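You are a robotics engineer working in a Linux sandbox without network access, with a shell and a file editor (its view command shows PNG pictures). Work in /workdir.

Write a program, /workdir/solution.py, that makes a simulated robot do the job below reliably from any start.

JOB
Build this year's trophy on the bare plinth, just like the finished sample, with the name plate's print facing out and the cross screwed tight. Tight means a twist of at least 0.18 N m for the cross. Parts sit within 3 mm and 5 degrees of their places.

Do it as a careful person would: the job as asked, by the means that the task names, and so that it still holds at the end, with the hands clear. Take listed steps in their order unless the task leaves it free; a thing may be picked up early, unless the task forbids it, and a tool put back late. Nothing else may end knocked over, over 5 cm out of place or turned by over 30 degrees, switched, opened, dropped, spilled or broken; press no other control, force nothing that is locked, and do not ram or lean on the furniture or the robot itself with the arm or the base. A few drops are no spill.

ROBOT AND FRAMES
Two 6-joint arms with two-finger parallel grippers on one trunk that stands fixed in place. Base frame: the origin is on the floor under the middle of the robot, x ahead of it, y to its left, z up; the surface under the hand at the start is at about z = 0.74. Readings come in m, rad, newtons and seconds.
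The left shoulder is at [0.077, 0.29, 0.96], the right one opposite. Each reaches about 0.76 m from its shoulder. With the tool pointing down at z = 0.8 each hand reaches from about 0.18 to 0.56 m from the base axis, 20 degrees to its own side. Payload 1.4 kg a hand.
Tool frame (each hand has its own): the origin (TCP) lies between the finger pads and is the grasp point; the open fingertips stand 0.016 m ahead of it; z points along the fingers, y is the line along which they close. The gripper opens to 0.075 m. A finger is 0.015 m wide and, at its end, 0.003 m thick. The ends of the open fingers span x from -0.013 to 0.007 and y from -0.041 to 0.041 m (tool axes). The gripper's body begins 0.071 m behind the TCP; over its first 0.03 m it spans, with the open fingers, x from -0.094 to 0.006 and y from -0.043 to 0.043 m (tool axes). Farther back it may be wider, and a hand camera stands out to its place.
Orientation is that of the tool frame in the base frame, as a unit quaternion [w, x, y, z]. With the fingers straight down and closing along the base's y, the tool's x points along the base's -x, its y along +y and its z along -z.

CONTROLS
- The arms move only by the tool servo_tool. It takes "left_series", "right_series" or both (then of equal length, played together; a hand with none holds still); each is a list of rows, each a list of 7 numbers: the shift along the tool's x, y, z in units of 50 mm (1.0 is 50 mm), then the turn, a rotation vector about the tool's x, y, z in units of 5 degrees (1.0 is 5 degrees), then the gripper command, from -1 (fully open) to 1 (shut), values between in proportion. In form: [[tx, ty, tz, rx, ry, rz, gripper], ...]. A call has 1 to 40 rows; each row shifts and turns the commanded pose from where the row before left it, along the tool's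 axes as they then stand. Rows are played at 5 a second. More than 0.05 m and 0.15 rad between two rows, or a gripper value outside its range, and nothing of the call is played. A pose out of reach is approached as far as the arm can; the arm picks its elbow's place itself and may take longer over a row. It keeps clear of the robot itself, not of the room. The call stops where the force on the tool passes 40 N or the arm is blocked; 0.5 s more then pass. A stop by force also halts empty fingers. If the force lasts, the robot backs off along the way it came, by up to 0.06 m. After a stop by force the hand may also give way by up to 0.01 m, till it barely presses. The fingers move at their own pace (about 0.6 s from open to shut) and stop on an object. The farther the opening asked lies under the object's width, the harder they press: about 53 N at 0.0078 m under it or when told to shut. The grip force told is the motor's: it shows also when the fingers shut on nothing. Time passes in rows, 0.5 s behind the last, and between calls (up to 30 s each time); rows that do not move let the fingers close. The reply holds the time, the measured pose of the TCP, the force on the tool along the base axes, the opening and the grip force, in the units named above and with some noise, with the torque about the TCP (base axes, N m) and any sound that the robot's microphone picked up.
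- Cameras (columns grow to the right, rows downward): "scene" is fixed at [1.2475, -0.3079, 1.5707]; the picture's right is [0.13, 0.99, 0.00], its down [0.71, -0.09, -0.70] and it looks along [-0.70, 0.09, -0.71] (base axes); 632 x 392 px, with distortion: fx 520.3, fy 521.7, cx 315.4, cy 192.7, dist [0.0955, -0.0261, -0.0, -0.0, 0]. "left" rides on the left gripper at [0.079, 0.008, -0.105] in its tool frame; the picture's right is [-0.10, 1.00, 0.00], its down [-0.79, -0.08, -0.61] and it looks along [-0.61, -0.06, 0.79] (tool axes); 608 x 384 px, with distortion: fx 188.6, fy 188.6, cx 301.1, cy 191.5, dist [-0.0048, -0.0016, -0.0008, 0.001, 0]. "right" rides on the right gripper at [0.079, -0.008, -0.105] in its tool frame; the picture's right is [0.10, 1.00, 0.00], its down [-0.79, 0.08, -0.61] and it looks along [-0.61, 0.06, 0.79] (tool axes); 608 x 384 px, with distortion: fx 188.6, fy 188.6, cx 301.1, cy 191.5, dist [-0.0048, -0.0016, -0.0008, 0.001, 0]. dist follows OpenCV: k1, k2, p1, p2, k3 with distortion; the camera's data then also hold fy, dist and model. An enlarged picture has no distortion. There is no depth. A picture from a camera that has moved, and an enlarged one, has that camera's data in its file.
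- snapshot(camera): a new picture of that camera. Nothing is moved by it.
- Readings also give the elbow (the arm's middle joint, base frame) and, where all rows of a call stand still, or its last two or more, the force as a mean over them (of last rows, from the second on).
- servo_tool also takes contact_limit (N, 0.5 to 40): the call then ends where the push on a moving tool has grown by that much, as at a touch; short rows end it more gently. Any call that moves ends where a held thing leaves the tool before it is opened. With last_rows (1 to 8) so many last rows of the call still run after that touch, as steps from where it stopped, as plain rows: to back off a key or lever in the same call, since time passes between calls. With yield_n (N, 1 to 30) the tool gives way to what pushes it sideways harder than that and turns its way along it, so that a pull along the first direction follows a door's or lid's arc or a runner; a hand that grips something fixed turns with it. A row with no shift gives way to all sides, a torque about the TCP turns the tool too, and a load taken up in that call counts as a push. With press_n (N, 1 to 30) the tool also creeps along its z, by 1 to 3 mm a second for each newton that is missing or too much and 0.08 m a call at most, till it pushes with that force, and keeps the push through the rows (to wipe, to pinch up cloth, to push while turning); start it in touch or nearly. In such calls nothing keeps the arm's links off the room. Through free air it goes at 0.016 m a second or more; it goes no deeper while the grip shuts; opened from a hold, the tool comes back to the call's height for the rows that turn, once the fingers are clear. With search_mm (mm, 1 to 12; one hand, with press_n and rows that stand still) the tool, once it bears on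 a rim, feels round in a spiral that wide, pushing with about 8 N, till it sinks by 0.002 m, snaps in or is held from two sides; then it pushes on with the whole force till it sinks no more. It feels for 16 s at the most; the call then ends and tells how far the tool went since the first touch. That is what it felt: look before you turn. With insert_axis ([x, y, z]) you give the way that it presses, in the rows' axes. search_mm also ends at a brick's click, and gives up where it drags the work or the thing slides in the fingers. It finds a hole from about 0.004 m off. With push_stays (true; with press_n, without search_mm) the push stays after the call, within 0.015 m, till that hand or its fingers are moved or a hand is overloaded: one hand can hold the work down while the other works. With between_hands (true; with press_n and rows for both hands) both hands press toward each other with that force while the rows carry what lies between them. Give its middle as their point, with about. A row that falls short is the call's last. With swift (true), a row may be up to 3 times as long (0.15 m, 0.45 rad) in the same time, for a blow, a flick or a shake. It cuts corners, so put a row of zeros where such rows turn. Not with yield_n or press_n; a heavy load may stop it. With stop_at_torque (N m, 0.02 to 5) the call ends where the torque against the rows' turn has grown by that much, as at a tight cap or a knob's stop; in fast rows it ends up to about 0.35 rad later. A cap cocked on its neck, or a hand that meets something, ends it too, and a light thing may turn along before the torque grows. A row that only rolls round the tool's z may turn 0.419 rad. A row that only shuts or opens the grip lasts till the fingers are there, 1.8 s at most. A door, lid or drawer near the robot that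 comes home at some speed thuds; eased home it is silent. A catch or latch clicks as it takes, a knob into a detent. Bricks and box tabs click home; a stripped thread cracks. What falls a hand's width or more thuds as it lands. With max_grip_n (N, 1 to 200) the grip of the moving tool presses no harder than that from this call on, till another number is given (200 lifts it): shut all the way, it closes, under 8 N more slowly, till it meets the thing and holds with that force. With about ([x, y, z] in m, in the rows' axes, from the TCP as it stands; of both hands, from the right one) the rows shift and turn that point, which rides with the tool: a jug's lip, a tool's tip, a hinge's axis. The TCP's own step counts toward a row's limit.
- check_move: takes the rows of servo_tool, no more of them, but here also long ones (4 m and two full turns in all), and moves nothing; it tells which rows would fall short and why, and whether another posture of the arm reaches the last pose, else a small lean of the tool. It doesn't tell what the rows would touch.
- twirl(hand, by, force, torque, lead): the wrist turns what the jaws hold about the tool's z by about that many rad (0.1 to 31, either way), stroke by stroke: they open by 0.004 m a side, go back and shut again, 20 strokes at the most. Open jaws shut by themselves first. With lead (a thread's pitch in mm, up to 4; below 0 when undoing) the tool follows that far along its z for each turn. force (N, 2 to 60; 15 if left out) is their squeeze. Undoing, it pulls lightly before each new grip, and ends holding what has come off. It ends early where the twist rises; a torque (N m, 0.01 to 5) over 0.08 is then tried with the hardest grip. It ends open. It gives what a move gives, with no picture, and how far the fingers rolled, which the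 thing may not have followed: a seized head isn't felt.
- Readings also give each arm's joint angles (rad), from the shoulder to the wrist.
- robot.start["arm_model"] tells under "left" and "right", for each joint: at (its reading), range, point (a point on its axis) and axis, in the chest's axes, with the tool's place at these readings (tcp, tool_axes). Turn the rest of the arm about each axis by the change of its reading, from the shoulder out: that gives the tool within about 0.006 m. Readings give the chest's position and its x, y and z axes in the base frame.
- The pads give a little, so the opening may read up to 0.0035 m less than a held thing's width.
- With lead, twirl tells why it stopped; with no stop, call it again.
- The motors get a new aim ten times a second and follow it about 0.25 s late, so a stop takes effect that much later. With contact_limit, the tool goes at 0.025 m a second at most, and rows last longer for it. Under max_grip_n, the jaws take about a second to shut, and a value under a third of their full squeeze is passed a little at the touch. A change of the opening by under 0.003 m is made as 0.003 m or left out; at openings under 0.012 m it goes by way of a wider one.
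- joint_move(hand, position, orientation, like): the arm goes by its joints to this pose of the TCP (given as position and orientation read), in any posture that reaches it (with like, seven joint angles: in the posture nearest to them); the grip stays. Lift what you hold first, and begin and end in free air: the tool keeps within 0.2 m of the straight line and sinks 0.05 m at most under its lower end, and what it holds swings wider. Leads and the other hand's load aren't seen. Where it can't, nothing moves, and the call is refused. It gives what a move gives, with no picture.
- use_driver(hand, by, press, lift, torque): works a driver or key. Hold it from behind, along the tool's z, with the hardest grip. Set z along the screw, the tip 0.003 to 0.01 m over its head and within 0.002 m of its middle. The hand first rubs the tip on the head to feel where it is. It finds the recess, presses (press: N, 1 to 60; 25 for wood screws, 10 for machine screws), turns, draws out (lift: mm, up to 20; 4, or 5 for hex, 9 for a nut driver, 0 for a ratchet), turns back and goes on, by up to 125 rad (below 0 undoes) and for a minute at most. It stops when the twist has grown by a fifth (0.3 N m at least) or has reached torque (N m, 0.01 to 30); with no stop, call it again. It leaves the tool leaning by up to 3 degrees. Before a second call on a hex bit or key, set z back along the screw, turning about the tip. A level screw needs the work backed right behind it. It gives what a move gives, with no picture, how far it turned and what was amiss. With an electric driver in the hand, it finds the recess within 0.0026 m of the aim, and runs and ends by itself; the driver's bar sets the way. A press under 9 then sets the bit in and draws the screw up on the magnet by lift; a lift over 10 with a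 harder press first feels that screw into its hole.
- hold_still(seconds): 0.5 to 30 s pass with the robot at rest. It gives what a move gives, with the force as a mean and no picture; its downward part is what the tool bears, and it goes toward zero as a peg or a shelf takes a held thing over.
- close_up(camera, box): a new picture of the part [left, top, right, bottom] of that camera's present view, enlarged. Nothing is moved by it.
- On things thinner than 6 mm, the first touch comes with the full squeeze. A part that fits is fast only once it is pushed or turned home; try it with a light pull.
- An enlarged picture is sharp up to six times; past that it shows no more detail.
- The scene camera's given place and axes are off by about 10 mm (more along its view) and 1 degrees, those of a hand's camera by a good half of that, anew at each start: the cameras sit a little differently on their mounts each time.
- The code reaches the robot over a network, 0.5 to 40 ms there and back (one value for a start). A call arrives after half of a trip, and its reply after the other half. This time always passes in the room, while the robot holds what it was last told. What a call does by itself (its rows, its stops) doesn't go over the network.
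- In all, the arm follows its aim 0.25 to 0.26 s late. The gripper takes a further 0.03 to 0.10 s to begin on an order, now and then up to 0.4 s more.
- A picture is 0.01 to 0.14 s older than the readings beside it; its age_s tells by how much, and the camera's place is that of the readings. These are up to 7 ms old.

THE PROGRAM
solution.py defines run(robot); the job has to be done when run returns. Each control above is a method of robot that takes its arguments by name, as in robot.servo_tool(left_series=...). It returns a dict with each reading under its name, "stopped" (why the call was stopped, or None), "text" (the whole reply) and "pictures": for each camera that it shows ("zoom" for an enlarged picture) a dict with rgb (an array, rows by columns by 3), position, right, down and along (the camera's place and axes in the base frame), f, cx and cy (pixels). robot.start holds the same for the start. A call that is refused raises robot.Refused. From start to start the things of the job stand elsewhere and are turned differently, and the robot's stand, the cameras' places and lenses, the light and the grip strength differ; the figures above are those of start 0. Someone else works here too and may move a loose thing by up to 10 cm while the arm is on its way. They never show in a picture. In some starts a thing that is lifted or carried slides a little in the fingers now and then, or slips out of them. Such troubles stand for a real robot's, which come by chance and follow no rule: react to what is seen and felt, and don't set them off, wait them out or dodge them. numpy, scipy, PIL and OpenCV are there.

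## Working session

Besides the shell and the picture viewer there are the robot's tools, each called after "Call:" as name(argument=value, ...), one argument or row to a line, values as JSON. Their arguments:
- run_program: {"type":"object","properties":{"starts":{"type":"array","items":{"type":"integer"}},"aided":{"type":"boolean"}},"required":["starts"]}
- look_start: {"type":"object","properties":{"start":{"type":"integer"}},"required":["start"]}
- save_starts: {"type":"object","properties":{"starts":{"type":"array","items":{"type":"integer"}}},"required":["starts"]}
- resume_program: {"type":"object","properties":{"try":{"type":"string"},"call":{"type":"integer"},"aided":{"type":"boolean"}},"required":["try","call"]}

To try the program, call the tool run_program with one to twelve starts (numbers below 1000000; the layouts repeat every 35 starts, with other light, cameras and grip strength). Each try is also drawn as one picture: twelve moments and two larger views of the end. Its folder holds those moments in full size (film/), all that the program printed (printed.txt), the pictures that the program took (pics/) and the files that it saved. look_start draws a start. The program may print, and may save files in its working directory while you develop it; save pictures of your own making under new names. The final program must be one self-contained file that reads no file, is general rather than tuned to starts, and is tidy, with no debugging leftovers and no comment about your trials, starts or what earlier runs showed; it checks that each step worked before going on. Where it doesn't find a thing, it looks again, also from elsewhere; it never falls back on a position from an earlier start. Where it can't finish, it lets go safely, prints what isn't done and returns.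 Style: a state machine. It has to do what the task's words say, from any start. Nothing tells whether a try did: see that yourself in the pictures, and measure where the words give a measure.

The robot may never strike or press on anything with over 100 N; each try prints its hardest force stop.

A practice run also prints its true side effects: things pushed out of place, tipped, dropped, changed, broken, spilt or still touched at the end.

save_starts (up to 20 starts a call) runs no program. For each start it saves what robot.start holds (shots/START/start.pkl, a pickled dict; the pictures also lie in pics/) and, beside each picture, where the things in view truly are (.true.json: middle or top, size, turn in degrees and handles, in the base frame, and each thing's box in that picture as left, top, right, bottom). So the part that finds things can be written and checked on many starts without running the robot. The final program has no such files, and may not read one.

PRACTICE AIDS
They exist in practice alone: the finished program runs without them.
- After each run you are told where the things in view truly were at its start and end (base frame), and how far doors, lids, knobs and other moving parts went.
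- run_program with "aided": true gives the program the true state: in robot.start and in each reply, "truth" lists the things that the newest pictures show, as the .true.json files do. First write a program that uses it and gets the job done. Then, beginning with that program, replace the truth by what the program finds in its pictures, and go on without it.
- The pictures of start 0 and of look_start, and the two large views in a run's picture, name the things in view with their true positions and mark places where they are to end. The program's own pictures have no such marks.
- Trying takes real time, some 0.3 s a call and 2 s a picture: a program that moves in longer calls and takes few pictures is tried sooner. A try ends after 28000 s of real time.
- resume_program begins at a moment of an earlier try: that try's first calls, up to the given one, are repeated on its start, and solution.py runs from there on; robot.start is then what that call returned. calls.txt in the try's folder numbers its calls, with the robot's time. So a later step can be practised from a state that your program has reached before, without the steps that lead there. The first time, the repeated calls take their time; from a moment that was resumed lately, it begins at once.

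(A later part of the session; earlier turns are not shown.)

```bash
cd /workdir && cat dev/i_job.py
```

```text
# ---------------------------------------------------------------- the job

CARRYING_GRIP, HARDEST_GRIP = 30, 200       # newtons
HOLDING_DOWN = 22                           # newtons on the plinth while the cross is turned
TIGHT = 0.3                                 # N m as read, well above what the job asks
PATIENCE = 14                               # troubles with one thing before the job is given up


class State(Enum):
    CALIBRATE = auto()
    SURVEY = auto()
    CHOOSE = auto()
    PICK = auto()
    ROUTE = auto()
    SET_DOWN = auto()
    INSERT_PLATE = auto()
    THREAD = auto()
    START_CROSS = auto()
    VERIFY = auto()
    TIGHTEN = auto()
    INSPECT = auto()
    RECOVER = auto()
    FINISH = auto()
    DONE = auto()


class Job:
    """The state machine. Each state is a method that returns the next state or raises Trouble."""

    def __init__(self, robot):
        self.robot = robot
        self.arms = [Arm(robot, side) for side in ("left", "right")]
        self.arms[0].other, self.arms[1].other = self.arms[::-1]
        self.bench = Bench()
        self.lookout = Lookout(self.arms, self.bench)
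        self.state = State.CALIBRATE
        self.name = None            # the thing that is being worked on
        self.arm = self.arms[0]     # the arm that works on it
        self.hold = None            # its pose in that hand, while it is held
        self.width = 0.0            # the opening with which it was taken
        self.last_place = None      # its pose when it was last known
        self.engaged = False        # it is on the rod or in the slot, though still held
        self.unsure = False         # it has left the hand and has not been seen since
        self.tight = False
        self.faults = []            # the things that the last inspection did not find in place
        self.picks, self.troubles = Counter(), Counter()

    def run(self):
        while self.state is not State.DONE:
            checkpoint(self, self.state.name + '_' + str(self.name))
            note('==', self.state.name, self.name)
            try:
                self.state = getattr(self, self.state.name.lower())()
            except (Trouble, self.robot.Refused) as trouble:
                print("Trouble in %s: %s" % (self.state.name, trouble))
                self.troubles[self.name] += 1
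                self.state = State.RECOVER if self.troubles[self.name] < PATIENCE + 3 else State.FINISH

    @property
    def held(self):
        """The pose of the thing in the hand."""
        return self.arm.tool @ self.hold

    @property
    def hopeless(self):
        return max(self.troubles[self.name], self.picks[self.name]) >= PATIENCE

    # -------- finding

    def calibrate(self):
        self.lookout.calibrate()
        return State.SURVEY

    def survey(self):
        self.lookout.survey(list(SHAPES))
        return State.CHOOSE

    def choose(self):
        bench = self.bench
        name = next((name for name in SHAPES if name not in bench.built), None)
        if self.hopeless and (name is None or name == self.name):
            return State.FINISH
        if name is None:
            return State.INSPECT if self.tight else State.TIGHTEN
        if name != self.name:
            self.name, self.last_place = name, None
        if name not in bench.loose:
            self.lookout.survey([name], bench.last_seen.get(name, bench.plinth)[:3, 3])
        if name not in bench.loose:
            self.unsure = self.last_place is not None
            raise Trouble("the %s was not found" % name)
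        return State.PICK

    # -------- taking and leaving

    def pick(self):
        bench, name = self.bench, self.name
        frame, self.last_place = bench.loose[name], None
        self.picks[name] += 1
        grasps = plan_grasps(self.arms, bench, name, frame)
        if not grasps:
            del bench.loose[name]
            raise Trouble("no hand can get at the %s" % name)
        grasp = min(grasps, key=lambda grasp: grasp.cost + self.troubles[name] * self.lookout.random.random())
        self.arm = arm = grasp.arm

        def sighted_grasp(shift, yaw):
            seen = self.lookout.measure(arm, name, bench.loose[name], shift, looseness(name, frame, yaw))
            if seen is not None:
                bench.enter(name, followed(bench.loose[name], seen, AT_REST[name].middle))
            return bench.loose[name] @ inverse(grasp.hold), seen is not None

        tool = frame @ inverse(grasp.hold)
        note('pick',name,arm.side,lean_of(tool)/DEG,heading_of(tool)/DEG,grasp.cost,grasp.opening)
        self.lookout.rest(arm.other, bench.obstacles())
        arm.set_opening(grasp.opening)
        arm.go(arm.posture(shifted(tool, APPROACH * UP)), bench.obstacles())
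        self.lookout.scan(arm)
        if bench.loose.get(name) is not frame or arm.clearance(arm.posture(tool), bench.things([name]), alone=True)[0] < 0.002:
            return State.CHOOSE
        tool, seen = sighted_grasp(0.012, 0.06)
        if not seen:
            del bench.loose[name]
            self.lookout.scan(arm)
            raise Trouble("the %s is not where it was" % name)
        if not workable(arm, [tool], (0, APPROACH), 0.02)[0]:
            return State.CHOOSE
        arm.glide([shifted(tool, lift * UP) for lift in (0.034, 0.004)])
        tool, _ = sighted_grasp(0.003, 0.03)
        note('settle',arm.settle(tool, (0.0012, 0.0012, 0.0007), PAD_POINT))
        arm.set_opening(0, max_grip_n=CARRYING_GRIP)
        frame = bench.loose.pop(name)
        hold, self.width = inverse(arm.tool) @ frame, arm.opening
        across = apply(hold, SHAPES[name].points)[:, 1]
        note('closed',arm.opening/MM,np.ptp(across)/MM)
        if not 0.001 < arm.opening < np.ptp(across) + 0.003:
            raise Trouble("the fingers did not close on the %s" % name)
        self.hold, arm.weight = shifted(hold, (0, -(across.min() + across.max()) / 2, 0)), SHAPES[name].weight
        if name == "name plate":
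            bench.loose["holder"], bench.holder_empty = frame, True
        arm.glide([shifted(arm.tool, APPROACH * UP)])
        weigh(arm,name)
        return State.ROUTE

    def check_hold(self):
        """Measures how the thing sits in the fingers."""
        arm, shape = self.arm, SHAPES[self.name]
        for shift, swing in ((0.003, 0), (0.008, 0), (0.008, 0.2), (0.008, -0.2), (0.008, 0.45), (0.008, -0.45)):
            slid = pose(turn([0, swing, 0]), PAD_POINT) @ pose(None, -PAD_POINT) @ self.hold
            seen = self.lookout.measure(arm, self.name, arm.tool @ slid, shift, 13 * shift, 1.1)
            if seen is not None:
                self.hold = inverse(arm.tool) @ seen
                arm.load = np.c_[apply(self.hold, shape.middle)[None], np.linalg.norm(shape.points - shape.middle, axis=1).max()]
                return
        raise Trouble("the %s is not seen in the hand" % self.name)

    def route(self):
        """Decides what is to be done with the thing in the hand."""
        self.check_hold()
        if self.name == "name plate":
            return State.INSERT_PLATE
        if not deliverable(self.arm, self.bench, self.name, self.hold[None], self.width)[0]:
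            return State.SET_DOWN
        return State.THREAD if self.name in STACK else State.START_CROSS

    def release(self):
        self.last_place = self.bench.last_seen[self.name] = self.held
        self.hold, self.engaged, self.unsure = None, False, True
        self.arm.load, self.arm.weight = None, 0.0
        self.arm.set_opening(self.width + 0.016)

    def set_down(self):
        """Leaves the thing on free table, where it can be taken better."""
        arm, bench, name = self.arm, self.bench, self.name
        frame = plan_relay(arm, bench, name, self.hold, bench.last_seen[name])
        tool = frame @ inverse(self.hold)
        note('relay',frame[:3,3],lean_of(tool)/DEG,heading_of(tool)/DEG)
        self.lookout.rest(arm.other, bench.obstacles())
        arm.go(arm.posture(shifted(tool, APPROACH * UP)), bench.obstacles())
        with suppress(Trouble):
            self.check_hold()
        arm.glide([shifted(frame @ inverse(self.hold), -0.004 * UP)], 0.006)
        self.release()
        self.unsure = False
        arm.glide([shifted(arm.tool, APPROACH * UP)])
        self.lookout.scan(arm)
        return State.CHOOSE

    # -------- the name plate

    def sight_slot(self, plinth, shift):
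        """The plinth's pose as the carrying arm sees it, and how far the plate's foot is from the slot's mouth."""
        arm, into = self.arm, inverse(self.arm.camera)
        view = arm.look(np.vstack([apply(plinth, PLINTH_POINTS), apply(self.held, PLATE.corners)]), 1.1)
        height = apply(inverse(plinth), self.held[:3, 3])[2]
        sunk = [apply(into @ self.held, block((-2, 2), (-36, 36), (-1, -height / MM)))] if height < 0 else []
        plate = fit_thing(view, PLATE, into @ self.held, 0.002, 0.02, arm.finger_covers() + sunk)
        slot = fit_plinth(view, into @ plinth, shift, 0.015, arm.finger_covers() + [apply(plate.frame, PLATE.points)])
        miss = twist(inverse(slot.frame @ pose(None, (SLOT_X, 0, 0))) @ plate.frame)
        note('slot',plate.support,slot.support,'miss',(miss/MM).round(1),fit=(PLATE.pieces,plate.frame),f2=(PLINTH_FACE,slot.frame),f3=(SLOT_RIM,slot.frame),f4=(SLOT,slot.frame))
        if plate.support < 0.5 or slot.support < 0.6:
            self.bench.plinth_lost = slot.support < 0.6
            raise Trouble("the name plate or its slot was not found in the picture")
        self.hold = arm.mount @ plate.frame
        return arm.camera @ slot.frame, miss

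    def insert_plate(self):
        arm, bench, plinth = self.arm, self.bench, self.bench.plinth

        def tool_at(height):
            return plinth @ pose(None, (SLOT_X, 0, height)) @ inverse(self.hold)

        self.lookout.rest(arm.other, bench.obstacles())
        arm.load = None
        arm.go(arm.posture(tool_at(0.04)), bench.obstacles())
        self.check_hold()
        plinth, miss = self.sight_slot(plinth, 0.008)
        arm.glide([tool_at(0.01)], free=True)
        for _ in range(8):
            plinth, miss = self.sight_slot(plinth, 0.003)
            if np.all(np.abs(miss - [0, 0, 0.003, 0, 0, 0]) < [0.0008, 0.0009, 0.002, 0.03, 0.05, 0.012]):
                break
            note('settle',arm.settle(tool_at(0.003), (0.0005, 0.0007, 0.0015), self.hold[:3, 3], 0.005))
        else:
            raise Trouble("the name plate did not come to rest over its slot")
        arm.glide([shifted(arm.tool, -(miss[2] + 0.006) * UP)], 0.002)
        plinth, miss = self.sight_slot(plinth, 0.002)
        if miss[2] > -0.003:
            raise Trouble("the name plate did not go into its slot")
        self.engaged = True
        arm.glide([tool_at(-SLOT_DEPTH - 0.002)], 0.002)
        self.release()
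        arm.glide([shifted(arm.tool, APPROACH * UP)])
        peek(self,'name plate')
        return State.VERIFY

    # -------- the rod

    def sight_rod(self, seen_plinth):
        """Where the rod's tip is, as the carrying arm reckons places, and how far the held part's foot is above it.

        Each camera tells how far the part is from the rod across its line of sight; the two look from different sides.
        """
        arm, watcher, shape, bench = self.arm, self.arm.other, SHAPES[self.name], self.bench
        lowest = STACK_HEIGHTS.get(self.name, STACK_HEIGHTS["neck"])
        region = np.vstack([apply(self.held, shape.corners), apply(bench.plinth, max(lowest, 0.12) * UP)])
        planes, text = [], ''
        for looker in (arm, watcher):
            view, into = looker.look(region, 1.3), inverse(looker.camera)
            covers = [apply(into @ arm.tool, piece) for piece in fingers(arm.opening)] + looker.finger_covers()
            fit = fit_thing(view, shape, into @ self.held, 0.002 if looker is arm else 0.006, 0.03, covers)
            covers += [apply(fit.frame, shape.points)]
            plinth, doubt = (seen_plinth, 0.003) if looker is watcher else (into @ bench.plinth, 0.008)
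            rod = fit_rod(view, plinth, lowest, doubt, covers) if self.name in STACK else fit_tip(view, plinth, doubt, covers)
            normal = unit(np.cross(rod.frame[:3, 2], rod.frame[:3, 3]))
            note(fit=(shape.pieces,fit.frame),fit2=(ROD if self.name in STACK else ROD_TIP,rod.frame));text+='%.2f %.2f %s '%(fit.support,rod.support,(twist(inverse(into@self.held)@fit.frame)/MM).round(0))
            if fit.support < 0.5 or rod.support < 0.35:
                note(text)
                raise Trouble("the %s or the rod was not found in the %s picture" % (self.name, looker.side))
            planes.append(np.r_[looker.camera[:3, :3] @ normal, normal @ fit.frame[:3, 3], normal @ fit.frame[:3, 2]])
            if looker is arm:
                self.hold = arm.mount @ fit.frame
        planes = np.array(planes)
        offset, tilt = np.linalg.solve(planes[:, :2], planes[:, 3:]).T
        ray, eye = inverse(seen_plinth)[:3, :3] @ fit.frame[:3, 3], inverse(seen_plinth)[:3, 3]
        height = eye[2] + ray[2] * ((offset - eye[:2]) @ ray[:2]) / (ray[:2] @ ray[:2]) - ROD_LENGTH
        note('sight',(offset/MM).round(1),height/MM,'tilt',(tilt/DEG).round(1),text)
        return pose(turn([tilt[1], -tilt[0], 0]) @ self.held[:3, :3], self.held[:3, 3] - np.r_[offset, height]), height

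    def headings_at_tip(self, asides):
        """Those of the headings, counted from straight out, with which the arm can hold its part over the rod's tip."""
        tip = self.bench.plinth @ pose(None, ROD_LENGTH * UP)
        headings = outward_of(self.arm, tip) + np.asarray(asides)
        fine = workable(self.arm, [carrying(tip, self.hold, heading) for heading in headings], (0.04, 0, -0.01))
        return headings[fine] if fine.any() else np.array([outward_of(self.arm, tip)])

    def put_on_tip(self, headings, depth):
        """Aligns the held part over the rod, watched by the other arm, and lowers it by turning the shoulder alone."""
        arm, bench = self.arm, self.bench
        tip, heading = bench.plinth @ pose(None, ROD_LENGTH * UP), headings[self.troubles[self.name] % min(3, len(headings))]
        self.lookout.rest(arm.other, bench.obstacles())
        arm.go(arm.posture(shifted(carrying(tip, self.hold, heading), 0.04 * UP)), bench.obstacles())
        self.check_hold()
        tool = carrying(tip, self.hold, heading)
        postures = arm.posture(np.array([shifted(tool, lift * UP) for lift in (0.02, 0.06, -0.04, -0.1)]))
        seen_plinth = self.lookout.watch(arm.other, heading, postures[arm.linkage.slack(postures) > 0])
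        arm.glide([shifted(tool, 0.016 * UP)], free=True)
        for _ in range(9):
            tip, height = self.sight_rod(seen_plinth)
            entry = arm.posture(tip @ inverse(self.hold))
            shoulder = -np.eye(6)[1] / arm.linkage.jacobian(entry, tip[:3, 3])[2, 1]
            miss = (arm.linkage.forward(entry - height * shoulder) @ self.hold - self.held)[:2, 3]
            if np.linalg.norm(miss) < 0.0007 and 0.001 < height < 0.008 and angle_between(tip[:3, 2], self.held[:3, 2]) < 0.035:
                break
            note('settle',arm.settle(arm.linkage.forward(entry - 0.005 * shoulder), (0.0005, 0.0005, 0.002), self.hold[:3, 3]))
        else:
            raise Trouble("the %s did not come to rest over the rod" % self.name)
        arm.move(arm.joints + (height + depth) * shoulder, 0.003)
        return self.sight_rod(seen_plinth)

    def back_off(self):
        self.arm.glide([shifted(self.arm.tool, 0.015 * UP - 0.04 * level(heading_of(self.arm.tool)))])

    def thread(self):
        arm, bench, name = self.arm, self.bench, self.name
        tip, height = self.put_on_tip(self.headings_at_tip((0, 0.2, -0.2)), 0.008)
        if height > -0.003:
            raise Trouble("the %s did not go on the rod" % name)
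        self.engaged, arm.load = True, None
        depths = np.arange(height, STACK_HEIGHTS[name] - ROD_LENGTH, -0.002)
        postures = arm.posture(np.array([shifted(tip, depth * UP) for depth in depths]).reshape(-1, 4, 4) @ inverse(self.hold))
        free = (arm.linkage.slack(postures) > 0.03) & (arm.clearance(postures, bench.obstacles(STACK)) > 0.002)
        count = int(np.argmin(np.r_[free, False]))
        if count:
            note('lower to',depths[count-1]/MM,'of',depths[-1]/MM)
            arm.move(postures[:count], 0.006)
        self.release()
        self.back_off()
        return State.VERIFY

    def in_place(self, arm, plinth, name):
        """Does this arm see the thing in its place? Until it is tight, the cross may still stand high."""
        yaw = bearing(self.bench.last_seen[name][:3, 0]) - bearing(self.bench.plinth[:3, 0]) if name == "cross" else 0.0
        miss = self.lookout.misplacement(arm, plinth, name, yaw)
        if miss is None:
            return False
        rise = 0.009 if name == "cross" and not self.tight else 0.0025
        return np.linalg.norm(miss[:2]) < 0.005 and -0.003 < miss[2] < rise and np.linalg.norm(miss[3:5]) < 0.12

    def verify(self):
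        """Looks whether the thing that has left the hand is in its place; if not, looks again from the front."""
        bench, name, lookout = self.bench, self.name, self.lookout
        arm = self.arm if name == "name plate" else self.arm.other
        bench.built = [other for other in bench.built if other != name] + [name]
        fine = False
        if arm.sees(arm.joints, apply(bench.plinth, PLINTH_POINTS)).mean() > 0.6:
            with suppress(Trouble):
                fine = self.in_place(arm, lookout.measure_plinth(arm), name)
        if not (fine or any(self.in_place(each, lookout.face_trophy(each), name) for each in (arm, arm.other))):
            bench.built.remove(name)
            self.unsure = False
            raise Trouble("the %s is not in its place" % name)
        self.unsure = False
        return State.CHOOSE

    # -------- the cross

    def screwing(self, cross, hold, start, end):
        """The postures that turn the held cross between two headings and follow its thread."""
        return self.arm.posture(np.array([carrying(shifted(cross, THREAD_PITCH * (heading - start) / (2 * np.pi) * UP), hold, heading)
                                          for heading in np.linspace(start, end, 2 + int(abs(end - start) / (4 * DEG)))[1:]]))

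    def start_cross(self):
        """Sets the cross on the rod's thread and gives it a first turn."""
        arm, bench = self.arm, self.bench
        headings = self.headings_at_tip(np.arange(30, -41, -10) * DEG)
        tip, height = self.put_on_tip(headings, 0.006)
        if height > -0.001:
            raise Trouble("the cross did not go on the rod")
        self.engaged = True
        self.lookout.rest(arm.other, bench.obstacles())
        note('first yaw',bearing(self.held[:3,0])/DEG,bearing(bench.plinth[:3,0])/DEG);peek(self,'cross')
        arm.move(self.screwing(shifted(tip, (height - 0.0015) * UP), self.hold, heading_of(arm.tool), headings[-1]), 0.006)
        self.release()
        self.back_off()
        peek(self,'cross')
        return State.VERIFY

    def hold_down(self, arm, sweep):
        bench = self.bench
        tool = plan_hold_down(arm, bench, sweep)
        arm.set_opening(0.0, max_grip_n=CARRYING_GRIP)
        arm.go(arm.posture(shifted(tool, APPROACH * UP)), bench.obstacles())
        tool = shifted(tool, (arm.camera @ self.lookout.measure_plinth(arm) - bench.plinth)[:3, 3])
        arm.glide([shifted(tool, 0.003 * UP)])
        arm.glide([shifted(tool, -0.002 * UP)], 0.004)
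        arm.press(FINGER_CORNERS[0], -HOLDING_DOWN * UP)
        note('pressed',(arm.tool-tool)[:3,3]/MM,arm.force)

    def find_cross(self, cross, shift):
        seen = self.lookout.measure(self.arm, "cross", cross, shift, (0.01, 0.01, 0.1))
        if seen is None:
            self.unsure = True
            raise Trouble("the cross is not seen on the rod")
        return followed(cross, seen, CROSS.middle)

    def stroke(self, cross, first, last, lean):
        """Grips the cross by its square top and turns it until the hand has the last heading or the cross is tight."""
        arm = self.arm
        count=arm.settle(turning_grip(cross, first, lean), (0.001, 0.001, 0.0007), PAD_POINT)
        arm.set_opening(0, max_grip_n=HARDEST_GRIP)
        width, hold, first = arm.opening, inverse(arm.tool) @ cross, heading_of(arm.tool)
        if not 0.007 < width < 0.012:
            raise Trouble("the fingers did not close on the top of the cross")
        marks, log = np.linspace(first, last, 2 + int(abs(first - last) / (20 * DEG))), []
        for start, end in zip(marks, marks[1:]):
            arm.follow(self.screwing(shifted(cross, THREAD_PITCH * (start - first) / (2 * np.pi) * UP), hold, start, end), 0.006)
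            self.bench.last_seen["cross"] = followed(cross, arm.tool @ hold, CROSS.middle)
            log.append((arm.twist, (arm.opening - width) / MM))
            self.tight = arm.twist > 1.5 * TIGHT or arm.twist > TIGHT and arm.opening > width + 0.0005
            if self.tight:
                break
        note('stroke',count,first/DEG,heading_of(arm.tool)/DEG,width/MM,np.array(log).T.ravel(),(cross[2,3]-self.bench.plinth[2,3])/MM)
        arm.play([arm.easy_aim])
        arm.set_opening(POST_OPENING)

    def tighten(self):
        """Turns the cross a quarter turn at a time, while the other hand holds the plinth down."""
        bench = self.bench
        cross = standing(*apply(bench.plinth, (ROD_LENGTH - 0.004) * UP), bearing(bench.last_seen["cross"][:3, 0]))
        arm, lean, headings = plan_strokes(self.arms, bench, cross)
        self.arm = arm
        self.lookout.rest(arm.other, bench.obstacles())
        arm.set_opening(POST_OPENING)
        arm.go(arm.posture(turning_grip(cross, headings.mean(), lean, 0.03)), bench.obstacles())
        cross = self.find_cross(cross, 0.008)
        self.hold_down(arm.other, arm.posture(np.array([turning_grip(cross, heading, lean) for heading in headings[::5]])))
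        arm.glide([turning_grip(cross, headings.mean(), lean, 0.004)])
        for count in range(34):
            first = headings[-1] - (headings[-1] - bearing(cross[:3, 0])) % (90 * DEG)
            arm.move(arm.posture(np.array([turning_grip(cross, heading, lean, 0.004)
                                           for heading in np.linspace(heading_of(arm.tool), first, 20)])), 0.02, free=True)
            cross = self.find_cross(cross, 0.003)
            self.stroke(cross, first + wrap(4 * (bearing(cross[:3, 0]) - first)) / 4, headings[0], lean)
            cross = bench.last_seen["cross"]
            if count % 6 == 5 or self.tight: peek(self,'cross')
            if self.tight:
                break
        else:
            raise Trouble("the cross turns without getting tight")
        for each in (arm, arm.other):
            each.glide([shifted(each.tool, APPROACH * UP)])
        return State.INSPECT

    # -------- ending

    def inspect(self):
        """Looks at the whole trophy, and from a second side at whatever seems amiss."""
        self.faults = list(SHAPES)
        for arm in self.arms:
            if self.faults:
                plinth = self.lookout.face_trophy(arm)
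                self.faults = [name for name in self.faults if not self.in_place(arm, plinth, name)]
        if "cross" in self.faults:
            self.tight = False
            raise Trouble("the cross is not down on the crown")
        return State.FINISH

    def recover(self):
        """Frees both hands and decides where to take the work up again."""
        if self.troubles[self.name] > STOP_AFTER: return State.DONE
        arm, bench = self.arm, self.bench
        if self.hold is not None and (self.engaged or arm.opening < 0.5 * self.width):
            self.release()
        if self.hold is None:
            arm.set_opening(max(arm.opening + 0.01, 0.04))
        for each in (arm, arm.other):
            if workable(each, [each.tool], (0.03,), 0.0)[0]:
                each.glide([shifted(each.tool, 0.03 * UP)], free=True)
        if bench.plinth is None:
            return State.CALIBRATE
        if bench.plinth_lost:
            self.lookout.find_plinth_again()
        if self.hold is None:
            return State.VERIFY if self.unsure and not self.hopeless else State.CHOOSE
        return State.SET_DOWN if self.hopeless or self.troubles[self.name] % 4 == 3 and self.name != "name plate" else State.ROUTE

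    def finish(self):
        """Lets go of anything that is still held, as low as it can, takes the hands away and tells what is not done."""
        if self.hold is not None:
            with suppress(Trouble, self.robot.Refused):
                height = apply(self.held, SHAPES[self.name].points)[:, 2].min() - self.bench.table
                self.arm.glide([shifted(self.arm.tool, -height * UP)], 0.006)
            with suppress(self.robot.Refused):
                self.release()
        for arm in self.arms:
            with suppress(Trouble, self.robot.Refused):
                self.lookout.rest(arm, self.bench.obstacles())
        undone = ["the %s is not in its place" % name for name in SHAPES if name not in self.bench.built or name in self.faults]
        undone += [] if self.tight else ["the cross is not screwed tight"]
        print("Not done: " + "; ".join(undone) if undone else "The trophy is built and its cross is tight.")
        return State.DONE
```

```bash
cd /workdir && cat dev/h_sight.py dev/x_dev.py dev/x_truth.py dev/e20.py p.sh
```

```text
# ---------------------------------------------------------------- looking about

def around(obstacle, height):
    """A ring of points a little outside an obstacle."""
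    return circle(np.hypot(*obstacle[3:5]) + obstacle[6] + 0.01, height, 8) + [*obstacle[:2], 0]


def well_inside(shown):
    """The places of the grid that are shown together with their four neighbours."""
    return shown & (~shown @ (cdist(GRID, GRID) < 0.05) == 0)


class Lookout:
    """Finds out where the hands and the things truly are."""

    def __init__(self, arms, bench):
        self.arms, self.bench = arms, bench
        self.random = np.random.default_rng(1)

    def rest_posture(self, arm, variant=0):
        sign = np.sign(arm.linkage.base[1])
        heading, lean, x, y = ((-0.15, 0.35, 0.26, 0.31), (-0.5, 0.45, 0.29, 0.22), (0.1, 0.15, 0.25, 0.27))[variant % 3]
        return arm.posture(pose(leaning(sign * heading, lean), (x, sign * y, self.bench.table + 0.32)))

    def rest(self, arm, obstacles):
        if np.abs(arm.joints - self.rest_posture(arm)).max() > 0.1:
            arm.go(self.rest_posture(arm), obstacles)

    def viewpoints(self, arm, obstacles, low, high, count, towards=None):
        """Random postures that are clear of the obstacles, with the TCP between two corners."""
        places = self.random.uniform(low, high, (count, 3))
        aims = places - arm.linkage.base if towards is None else towards - places
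        headings = np.arctan2(aims[:, 1], aims[:, 0]) + self.random.uniform(-0.8, 0.8, count)
        leans = self.random.uniform(*((-0.3, 0.6) if towards is None else (0, 1.1)), count)
        postures = arm.posture(np.array([pose(leaning(*angles), place) for place, *angles in zip(places, headings, leans)]))
        postures = postures[arm.linkage.slack(postures) > 0.12]
        return postures[arm.clearance(postures, obstacles) > 0.03]

    def high_viewpoints(self, arm, count, towards=None):
        """Viewpoints on the arm's own side that are safe whatever stands on the table."""
        near, far = np.sort(np.sign(arm.linkage.base[1]) * np.array([-0.1, 0.42]))
        return self.viewpoints(arm, self.bench.unknown(), (0.2, near, self.bench.table + 0.2),
                               (0.55, far, self.bench.table + 0.38), count, towards)

    def measure_hand(self, arm, calibration):
        for variant in range(3):
            arm.go(self.rest_posture(arm, variant), self.bench.unknown())
            view = arm.look(apply(arm.tool, block((7,), (-45, 45), (16, -20))))
            fit = fit_fingers(view, arm.opening, arm.mount)
            note('fingers',fit.support,fit.error,twist(inverse(arm.mount)@inverse(fit.frame))/MM)
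            if fit.support > 0.8:
                return calibration.add_fingers(arm, fit)
        raise Trouble("the %s fingers were not found in their camera's picture" % arm.side)

    def find_plinth(self):
        """Searches for the plinth that is being built on. Returns the arm that sees it, and its fit."""
        bench = self.bench
        for variant in (1, 2, 0):
            for arm in self.arms:
                arm.go(self.rest_posture(arm, variant), bench.unknown())
                for place in dark_blocks(arm.look(), bench.table)[:3]:
                    if bench.sample is None or np.linalg.norm(place - bench.sample[:3, 3]) > 0.05:
                        fit = first_plinth_fit(arm.look(place + PLINTH_POINTS, 1.8), place, bench.built)
                        if fit:
                            return arm, fit
        raise Trouble("the plinth was not found")

    def find_plinth_again(self):
        arm, fit = self.find_plinth()
        self.bench.plinth, self.bench.plinth_lost = self.upright(arm.camera, fit.frame), False

    def calibrate(self):
        """Looks at the plinth from many postures to learn how each arm's readings are off."""
        bench, obstacles = self.bench, self.bench.unknown()
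        for arm in self.arms:
            self.rest(arm, obstacles)
        calibration = Calibration(self.arms, bench.table)
        for arm in self.arms:
            self.measure_hand(arm, calibration)
        calibration.add_plinth(*self.find_plinth())
        for arm in self.arms:
            self.rest(arm.other, obstacles)
            used, points = [arm.joints], apply(calibration.plinth, PLINTH_POINTS)
            postures = self.high_viewpoints(arm, 3000, points.mean(0))
            postures = postures[arm.sees(postures, points).all(1)]
            while calibration.agreeing(arm) < 7:
                if len(used) > 14 or not len(postures):
                    raise Trouble("the sightings of the plinth disagree")
                apart = np.linalg.norm(postures[:, None] - used, axis=2).min(1)
                used.append(postures[np.argsort(apart)[int(len(apart) * (0.5 if len(used) < 2 else 0.95))]])
                arm.go(used[-1], obstacles)
                doubt = 1 / (1 + calibration.agreeing(arm))
                view = arm.look(apply(calibration.plinth, PLINTH_POINTS), 1.25 + 0.7 * doubt)
                fit = fit_plinth(view, inverse(arm.camera) @ calibration.plinth, 0.015 * doubt, 0.04 * doubt)
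                note(arm.side,fit.support,twist(inverse(calibration.plinth)@arm.camera@fit.frame)/MM)
                if fit.support > 0.85:
                    calibration.add_plinth(arm, fit)
        bench.plinth = calibration.plinth
        bench.table = bench.plinth[2, 3] - PLINTH_HEIGHT
        note('cal',calibration.values/MM,*[np.linalg.norm(calibration.sighting_misses(a),axis=1) for a in self.arms])

    def find_sample(self, arm, view):
        bench = self.bench
        for place in dark_blocks(view, bench.table):
            if np.linalg.norm(place - bench.plinth[:3, 3]) > 0.1:
                close = arm.look(np.vstack([place + PLINTH_POINTS, place + 0.2 * UP]), 1.4)
                fit = first_plinth_fit(close, place, list(SHAPES))
                if fit:
                    return self.upright(arm.camera, fit.frame)
        return None

    def upright(self, camera, frame):
        """A plinth's pose on the table, from its pose in a camera's frame."""
        seen = camera @ frame
        return standing(*seen[:2, 3], self.bench.table + PLINTH_HEIGHT, bearing(seen[:3, 0]))

    @staticmethod
    def legible(eyes, points):
        """For each eye and point on the table: is the view near and steep enough to tell what lies there?"""
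        return np.sum((points - eyes) ** 2, -1) < 0.75 * (eyes - points)[..., 2]

    def in_view(self, arm, points, obstacles):
        return arm.sees(arm.joints, points, obstacles)[0] & self.legible(arm.camera[:3, 3], points)

    def scan(self, arm):
        """Brings the bench up to date with all that one wide picture shows. Returns the places of unexplained things."""
        bench, view, into = self.bench, arm.look(), inverse(arm.camera)
        if bench.sample is None:
            bench.sample = self.find_sample(arm, view)
        tall, eye = bench.trophies(), arm.camera[:3, 3]
        shown = self.in_view(arm, bench.grid, tall)
        columns, rows = view.project(apply(into, bench.grid[shown])).T.astype(int)
        bench.bare[shown] |= view.maps["table"][rows.clip(0, view.height - 1), columns.clip(0, view.width - 1)] > 0.8
        known, confirmed, leads = np.zeros((view.height, view.width), bool), [], []

        def zone_of(pieces, frame):
            distance = np.linalg.norm(apply(frame, pieces[0]).mean(0) - eye)
            return grown(silhouette(view, pieces, into @ frame), int(view.focal * 0.005 / distance) + 1)

        filled = view.maps["yellow"] + view.maps["white"] > 0.5
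        bench.clutter = [thing for thing in bench.clutter if not self.in_view(arm, around(thing, bench.table), tall).all()
                         or filled[zone_of([around(thing, bench.table)], np.eye(4))].mean() > 0.03]
        for name, frame in list(bench.loose.items()):
            shape, zone = AT_REST[name], zone_of(AT_REST[name].pieces, frame)
            if not self.in_view(arm, apply(frame, shape.corners), bench.things([name])).all():
                known |= zone
            elif view.maps[shape.material][zone].sum() > 0.4 * silhouette(view, shape.pieces, into @ frame).sum():
                known |= zone
                confirmed.append(name)
            else:
                note('gone',name)
                del bench.loose[name]
        for patch in patches(view, 12):
            place = view.on_plane(centroid(patch), bench.table + 0.008)
            rim = grown(patch, 3) & ~grown(patch, 1)
            if (known[patch].mean() < 0.3 and view.maps["table"][rim].mean() > 0.3 and self.legible(eye, place)
                    and unblocked(eye[None], place[None], tall, 0.003)[0] and not self.examine(arm, view, patch, confirmed)):
                leads.append(place)
        return leads

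    def examine(self, arm, view, patch, confirmed):
        """Takes a close look at an unexplained patch, and enters it as one of the job's things (True) or as clutter."""
        bench = self.bench
        edge = np.argwhere(grown(patch, 2) & ~grown(patch, 1))[:, ::-1]
        spread = np.array([view.on_plane(pixel, bench.table) for pixel in edge])
        middle = view.on_plane(centroid(patch), bench.table)
        if arm.sees(arm.joints, spread, bench.trophies()).mean() < 0.5 or np.ptp(spread, axis=0).max() > 0.2:
            return False
        close = arm.look(spread, 1.6)
        pixel = close.project(apply(inverse(arm.camera), middle))
        near = sorted(patches(close, 0.3 * patch.sum()), key=lambda other: np.linalg.norm(centroid(other) - pixel))
        names = [name for name in AT_REST if name not in confirmed + bench.built and (name != "holder" or bench.holder_empty)]
        covers = arm.finger_covers() + bench.covers(arm.camera, None, middle + 0.03 * unit(arm.camera[:3, 3] - middle))
        found = identify(close, near[0], bench.table, names, covers) if near else None
        if found:
            bench.enter(*found)
            confirmed.append(found[0])
            return True
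        if not view.contains(edge, 1).all() or view.maps["table"][edge[:, 1], edge[:, 0]].mean() < 0.55:
            return False
        sight = middle - arm.camera[:3, 3]
        depth = np.ptp(spread @ level(bearing(sight)))
        height = min(depth * -sight[2] / np.hypot(*sight[:2]), np.ptp(spread, axis=0).max())
        bench.add_clutter(footprint(spread + height * UP))
        note('clutter',footprint(spread + height * UP))
        return False

    def survey(self, wanted, hint=None):
        """Looks over the table from fresh viewpoints until the wanted things are found.

        With a hint it looks near that place first; without one it goes on until little is left unseen.
        """
        bench = self.bench
        reach = np.min([np.linalg.norm(GRID - arm.linkage.base[:2], axis=1) for arm in self.arms], 0)
        worth, doubt = 1.0 * (reach < 0.74) * (np.abs(GRID[:, 1]) < 0.62), np.full(len(GRID), 6.0)
        if hint is not None:
            worth *= 1 + 30 * (np.linalg.norm(GRID - hint[:2], axis=1) < 0.14)
        for arm in self.arms:
            self.rest(arm, bench.obstacles())
        choices = []
        for arm in self.arms:
            postures = self.high_viewpoints(arm, 1200)[:200]
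            eyes = (arm.linkage.forward(postures) @ arm.mount)[:, None, :3, 3]
            shown = self.legible(eyes, bench.grid) & arm.sees(postures, bench.grid, alone=True)
            choices += [(arm, *choice) for choice in zip(postures, well_inside(shown))]
        for _ in range(14):
            arm, posture, expected = choices.pop(int(np.argmax([worth @ choice[2] for choice in choices])))
            found = all(name in bench.loose for name in wanted)
            if found and (hint is not None or bench.sample is not None and worth @ expected < 25):
                break
            self.rest(arm.other, bench.unknown())
            arm.go(posture, bench.unknown())
            leads = self.scan(arm)
            note('survey',arm.side,arm.camera[:3,3],worth@expected,len(bench.loose),np.array(leads)[:,:2].tolist() if leads else '')
            worth *= np.where(well_inside(self.in_view(arm, bench.grid, bench.trophies())), 0.05, np.where(expected, 0.5, 1))
            for lead in leads:
                near = np.linalg.norm(GRID - lead[:2], axis=1) < 0.04
                worth[near], doubt[near] = doubt[near], doubt[near] / 3

    def measure(self, arm, name, frame, shift, tilt=0.01, border=1.5):
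        """A thing's pose as this arm now sees it, or None if it is not near the given pose."""
        shape = (AT_REST if name in self.bench.loose else SHAPES)[name]
        view = arm.look(apply(frame, shape.corners + np.sign(shape.corners - shape.middle) * shift), border)
        covers = arm.finger_covers() + self.bench.covers(arm.camera, name, frame[:3, 3])
        fit = fit_thing(view, shape, inverse(arm.camera) @ frame, shift, tilt, covers)
        note('measure',name,fit.support,share(view,shape.material,shape.pieces,fit.frame),(twist(inverse(frame)@arm.camera@fit.frame)/MM).round(1),fit=(shape.pieces,fit.frame))
        if name == "name plate" and name in self.bench.built and print_reversed(view, fit.frame):
            return None
        return arm.camera @ fit.frame if fit.support > 0.55 else None

    def misplacement(self, arm, plinth, name, yaw=0.0):
        """How far a thing is from its place on the plinth, along and about its own axes; None if it is not seen there."""
        goal = arm.camera @ plinth @ goal_on_plinth(name) @ pose(turn(yaw * UP))
        seen = self.measure(arm, name, goal, 0.005 if name == "cross" else 0.003, (0.02, 0.02, 0.1))
        return None if seen is None else twist(inverse(goal) @ seen)

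    def watch(self, watcher, across, postures):
        """Puts an arm where it sees the whole trophy across a heading, clear of the other arm's postures.

        Returns the plinth's pose in its camera's frame.
        """
        bench = self.bench
        tip = apply(bench.plinth, ROD_LENGTH * UP)
        points = np.vstack([apply(bench.plinth, PLINTH_POINTS), tip - 0.02 * UP, tip + circle(0.025, 0.02, 6)])
        choices = self.viewpoints(watcher, bench.obstacles(), tip + [-0.25, -0.3, -0.02], tip + [0.1, 0.3, 0.15], 6000, tip)
        choices = choices[watcher.sees(choices, points, alone=True).all(1) & watcher.sees(choices, points[:-6]).all(1)]
        choices = choices[watcher.apart(choices, watcher.other, postures) > 0.035]
        if not len(choices):
            raise Trouble("the %s arm finds no place to watch the rod from" % watcher.side)
        sights = tip - (watcher.linkage.forward(choices) @ watcher.mount)[:, :3, 3]
        lengths = np.linalg.norm(sights, axis=1)
        costs = (np.abs(np.abs(wrap(np.arctan2(sights[:, 1], sights[:, 0]) - across)) - np.pi / 2) * 3
                 + np.abs(np.arcsin(-sights[:, 2] / lengths) - 20 * DEG) * 3 + lengths * 8)
        note('watch',len(choices),costs.min(),sights[np.argmin(costs)],across/DEG)
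        watcher.go(choices[np.argmin(costs)], bench.obstacles())
        return self.measure_plinth(watcher)

    def face_trophy(self, arm):
        """Puts an arm in front of the trophy and the other at rest. Returns the plinth's pose in its camera's frame."""
        self.rest(arm.other, self.bench.obstacles())
        return self.watch(arm, bearing(self.bench.plinth[:3, 1]) - 0.4 * np.sign(arm.linkage.base[1]), [arm.other.joints])

    def measure_plinth(self, arm):
        bench = self.bench
        view = arm.look(apply(bench.plinth, PLINTH_POINTS), 1.3)
        fit = fit_plinth(view, inverse(arm.camera) @ bench.plinth, 0.006, 0.015, arm.finger_covers(), bench.built)
        note('plinth',fit.support,twist(inverse(bench.plinth)@arm.camera@fit.frame)/MM,fit=(PLINTH_FACE,fit.frame))
        bench.plinth_lost = fit.support < 0.6
        if bench.plinth_lost:
            raise Trouble("the plinth is not where it was")
        return fit.frame

import pickle,os,time,traceback
np.set_printoptions(precision=2,suppress=True,linewidth=200)
DEV=dict(calls=0,shots=[],t0=time.time())
class Counted:
    def __init__(s,r): s.r=r;s.start=r.start;s.Refused=r.Refused
    def __getattr__(s,n):
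        def f(**k):
            DEV['calls']+=1;x=getattr(s.r,n)(**k)
            if x.get('stopped') or 'sound' in x['text'].lower(): print('   !',DEV['calls'],x.get('stopped'),[l for l in x['text'].split('\n') if 'sound' in l.lower()])
            for t in x.get('truth',()): DEV.setdefault('T',{})[t['name']]=t
            return x
        return f
    def __reduce__(s): return (int,())
def note(*a,shot=None,**k):
    if shot:
        A,p=shot;DEV['shots'].append(dict(pic={k:v for k,v in p.items() if k!='rgb'},jpg=cv2.imencode('.png',p['rgb'])[1],side=A.side,links=A.links,camera=A.camera,mount=A.mount,w=A.opening,call=DEV['calls'],colour=A.table_colour,fits=[],notes=[]));return
    text=' '.join('%.2f'%x if isinstance(x,float) else str(x) for x in a)
    if k and DEV['shots']: DEV['shots'][-1]['fits']+=list(k.values());DEV['shots'][-1]['notes'].append(text)
    if a: print('%d[%d]'%(DEV['calls'],len(DEV['shots'])-1),text,flush=True)
def checkpoint(J,label):
    for A in J.arms: A.reply={k:v for k,v in A.reply.items() if k!='pictures'}
    pickle.dump((J.__dict__ and flat(J),DEV['calls'],DEV.get('T')),open('ck_%04d_%s.pkl'%(DEV['calls'],label.replace(' ','_')),'wb'))
class Pk(pickle.Pickler):
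    def persistent_id(s,o): return o.__name__ if isinstance(o,type) and globals().get(o.__name__) is o and o.__module__==__name__ else None
class Up(pickle.Unpickler):
    def persistent_load(s,n): return globals()[n]
def flat(J):
    import io;b=io.BytesIO();Pk(b).dump(J);return b.getvalue()
def restore(path,robot):
    import io;b,DEV['calls'],DEV['T']=pickle.load(open(path,'rb'));J=Up(io.BytesIO(b)).load()
    for A in J.arms: A.robot=robot;A.__dict__.setdefault("weight",0.)
    return J
def run(robot):
    robot=Counted(robot);DEV['T']={t['name']:t for t in robot.start.get('truth',())}
    try: main(robot)
    except Exception: traceback.print_exc()
    pickle.dump(DEV['shots'],open('shots.pkl','wb'));print('real time %.0f'%(time.time()-DEV['t0']))
def weigh(A,name):
    if not WEIGH: return
    A.ease();q=A.joints;r=[]
    for s in (1,-1,1,-1,1,-1):
        A.follow([q+s*np.array([0,0,.012,.02,0,0])],.01);A.play([A.aim]*2);r.append(A.aim-A.motors-SAG)
    A.move([q]);g=-A.linkage.weight_torques(q,1.)/STIFFNESS
    print('   weigh',name,'model %.2f'%A.weight,'J3,J4:',(np.mean(r,0)/g)[2:4])
WEIGH=True

def true_frame(n,t,table=.74):
    x,y,z=t['centre'];yaw=t['yaw']*DEG
    if n=='cross': return standing(x,y,z+table-.74,yaw)@pose(turn([t['tilt']*DEG,0,0]))@pose(None,(0,0,-.02))
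    if n in('name plate','holder'): return standing(x,y,table+.003,yaw+np.pi/2)
    if n in('bare plinth','finished trophy'): return standing(x,y,table+.03,yaw+np.pi/2)@pose(None,(.008,0,0))
    return standing(x,y,table)
def fill(B,T,plinth=False):
    P=true_frame('bare plinth',T['bare plinth'])
    if plinth: B.plinth=P
    d=B.plinth[:3,3]-P[:3,3]
    for n,t in T.items():
        if n in SHAPES and n not in B.built: B.loose[n]=shifted(true_frame(n,t),d)
    B.sample=true_frame('finished trophy',T['finished trophy']) if 'finished trophy' in T else shifted(P,(.4,.08,0))
    B.bare=(GRID[:,1]>P[1,3]-.6)&(GRID[:,1]<P[1,3]+.6)&(GRID[:,0]>P[0,3]-.22)
    B.clutter=[prism(P[0,3]+.225,P[1,3]+.29,.785,.04,.08),prism(P[0,3]+.37,P[1,3]-.49,.93,radius=.06)]
def compare(B,T):
    for n in ['bare plinth','finished trophy',*SHAPES]:
        f={'bare plinth':B.plinth,'finished trophy':B.sample}.get(n,B.loose.get(n))
        if n not in T or f is None: print('   cmp',n,'found' if f is not None else 'MISSING','' if n in T else 'no truth');continue
        t=true_frame(n,T[n]);print('   cmp',n,((f-t)[:3,3]/MM).round(0),'%.0f'%(turn_vector(f[:3,:3]@t[:3,:3].T)[2]/DEG),end=';')
    print('\n   clutter',np.array(B.clutter))
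STOP_AFTER=5
def peek(J,n):
    if not DEV.get('T'): return
    T={t['name']:t for t in J.robot.snapshot(camera='scene').get('truth',())}
    print('      truth',[(t['centre'],t['yaw'],t['tilt']) for t in (T.get(n),T.get('bare plinth')) if t])
def main(robot):
    if RESUME: J=restore(RESUME,robot);J.robot=robot
    else: J=Job(robot)
    J.run()
cat /workdir/runs/$1/printed.txt 2>/dev/null | sed 's/  */ /g' | grep -v '^$' | cut -c1-${2:-200}
```

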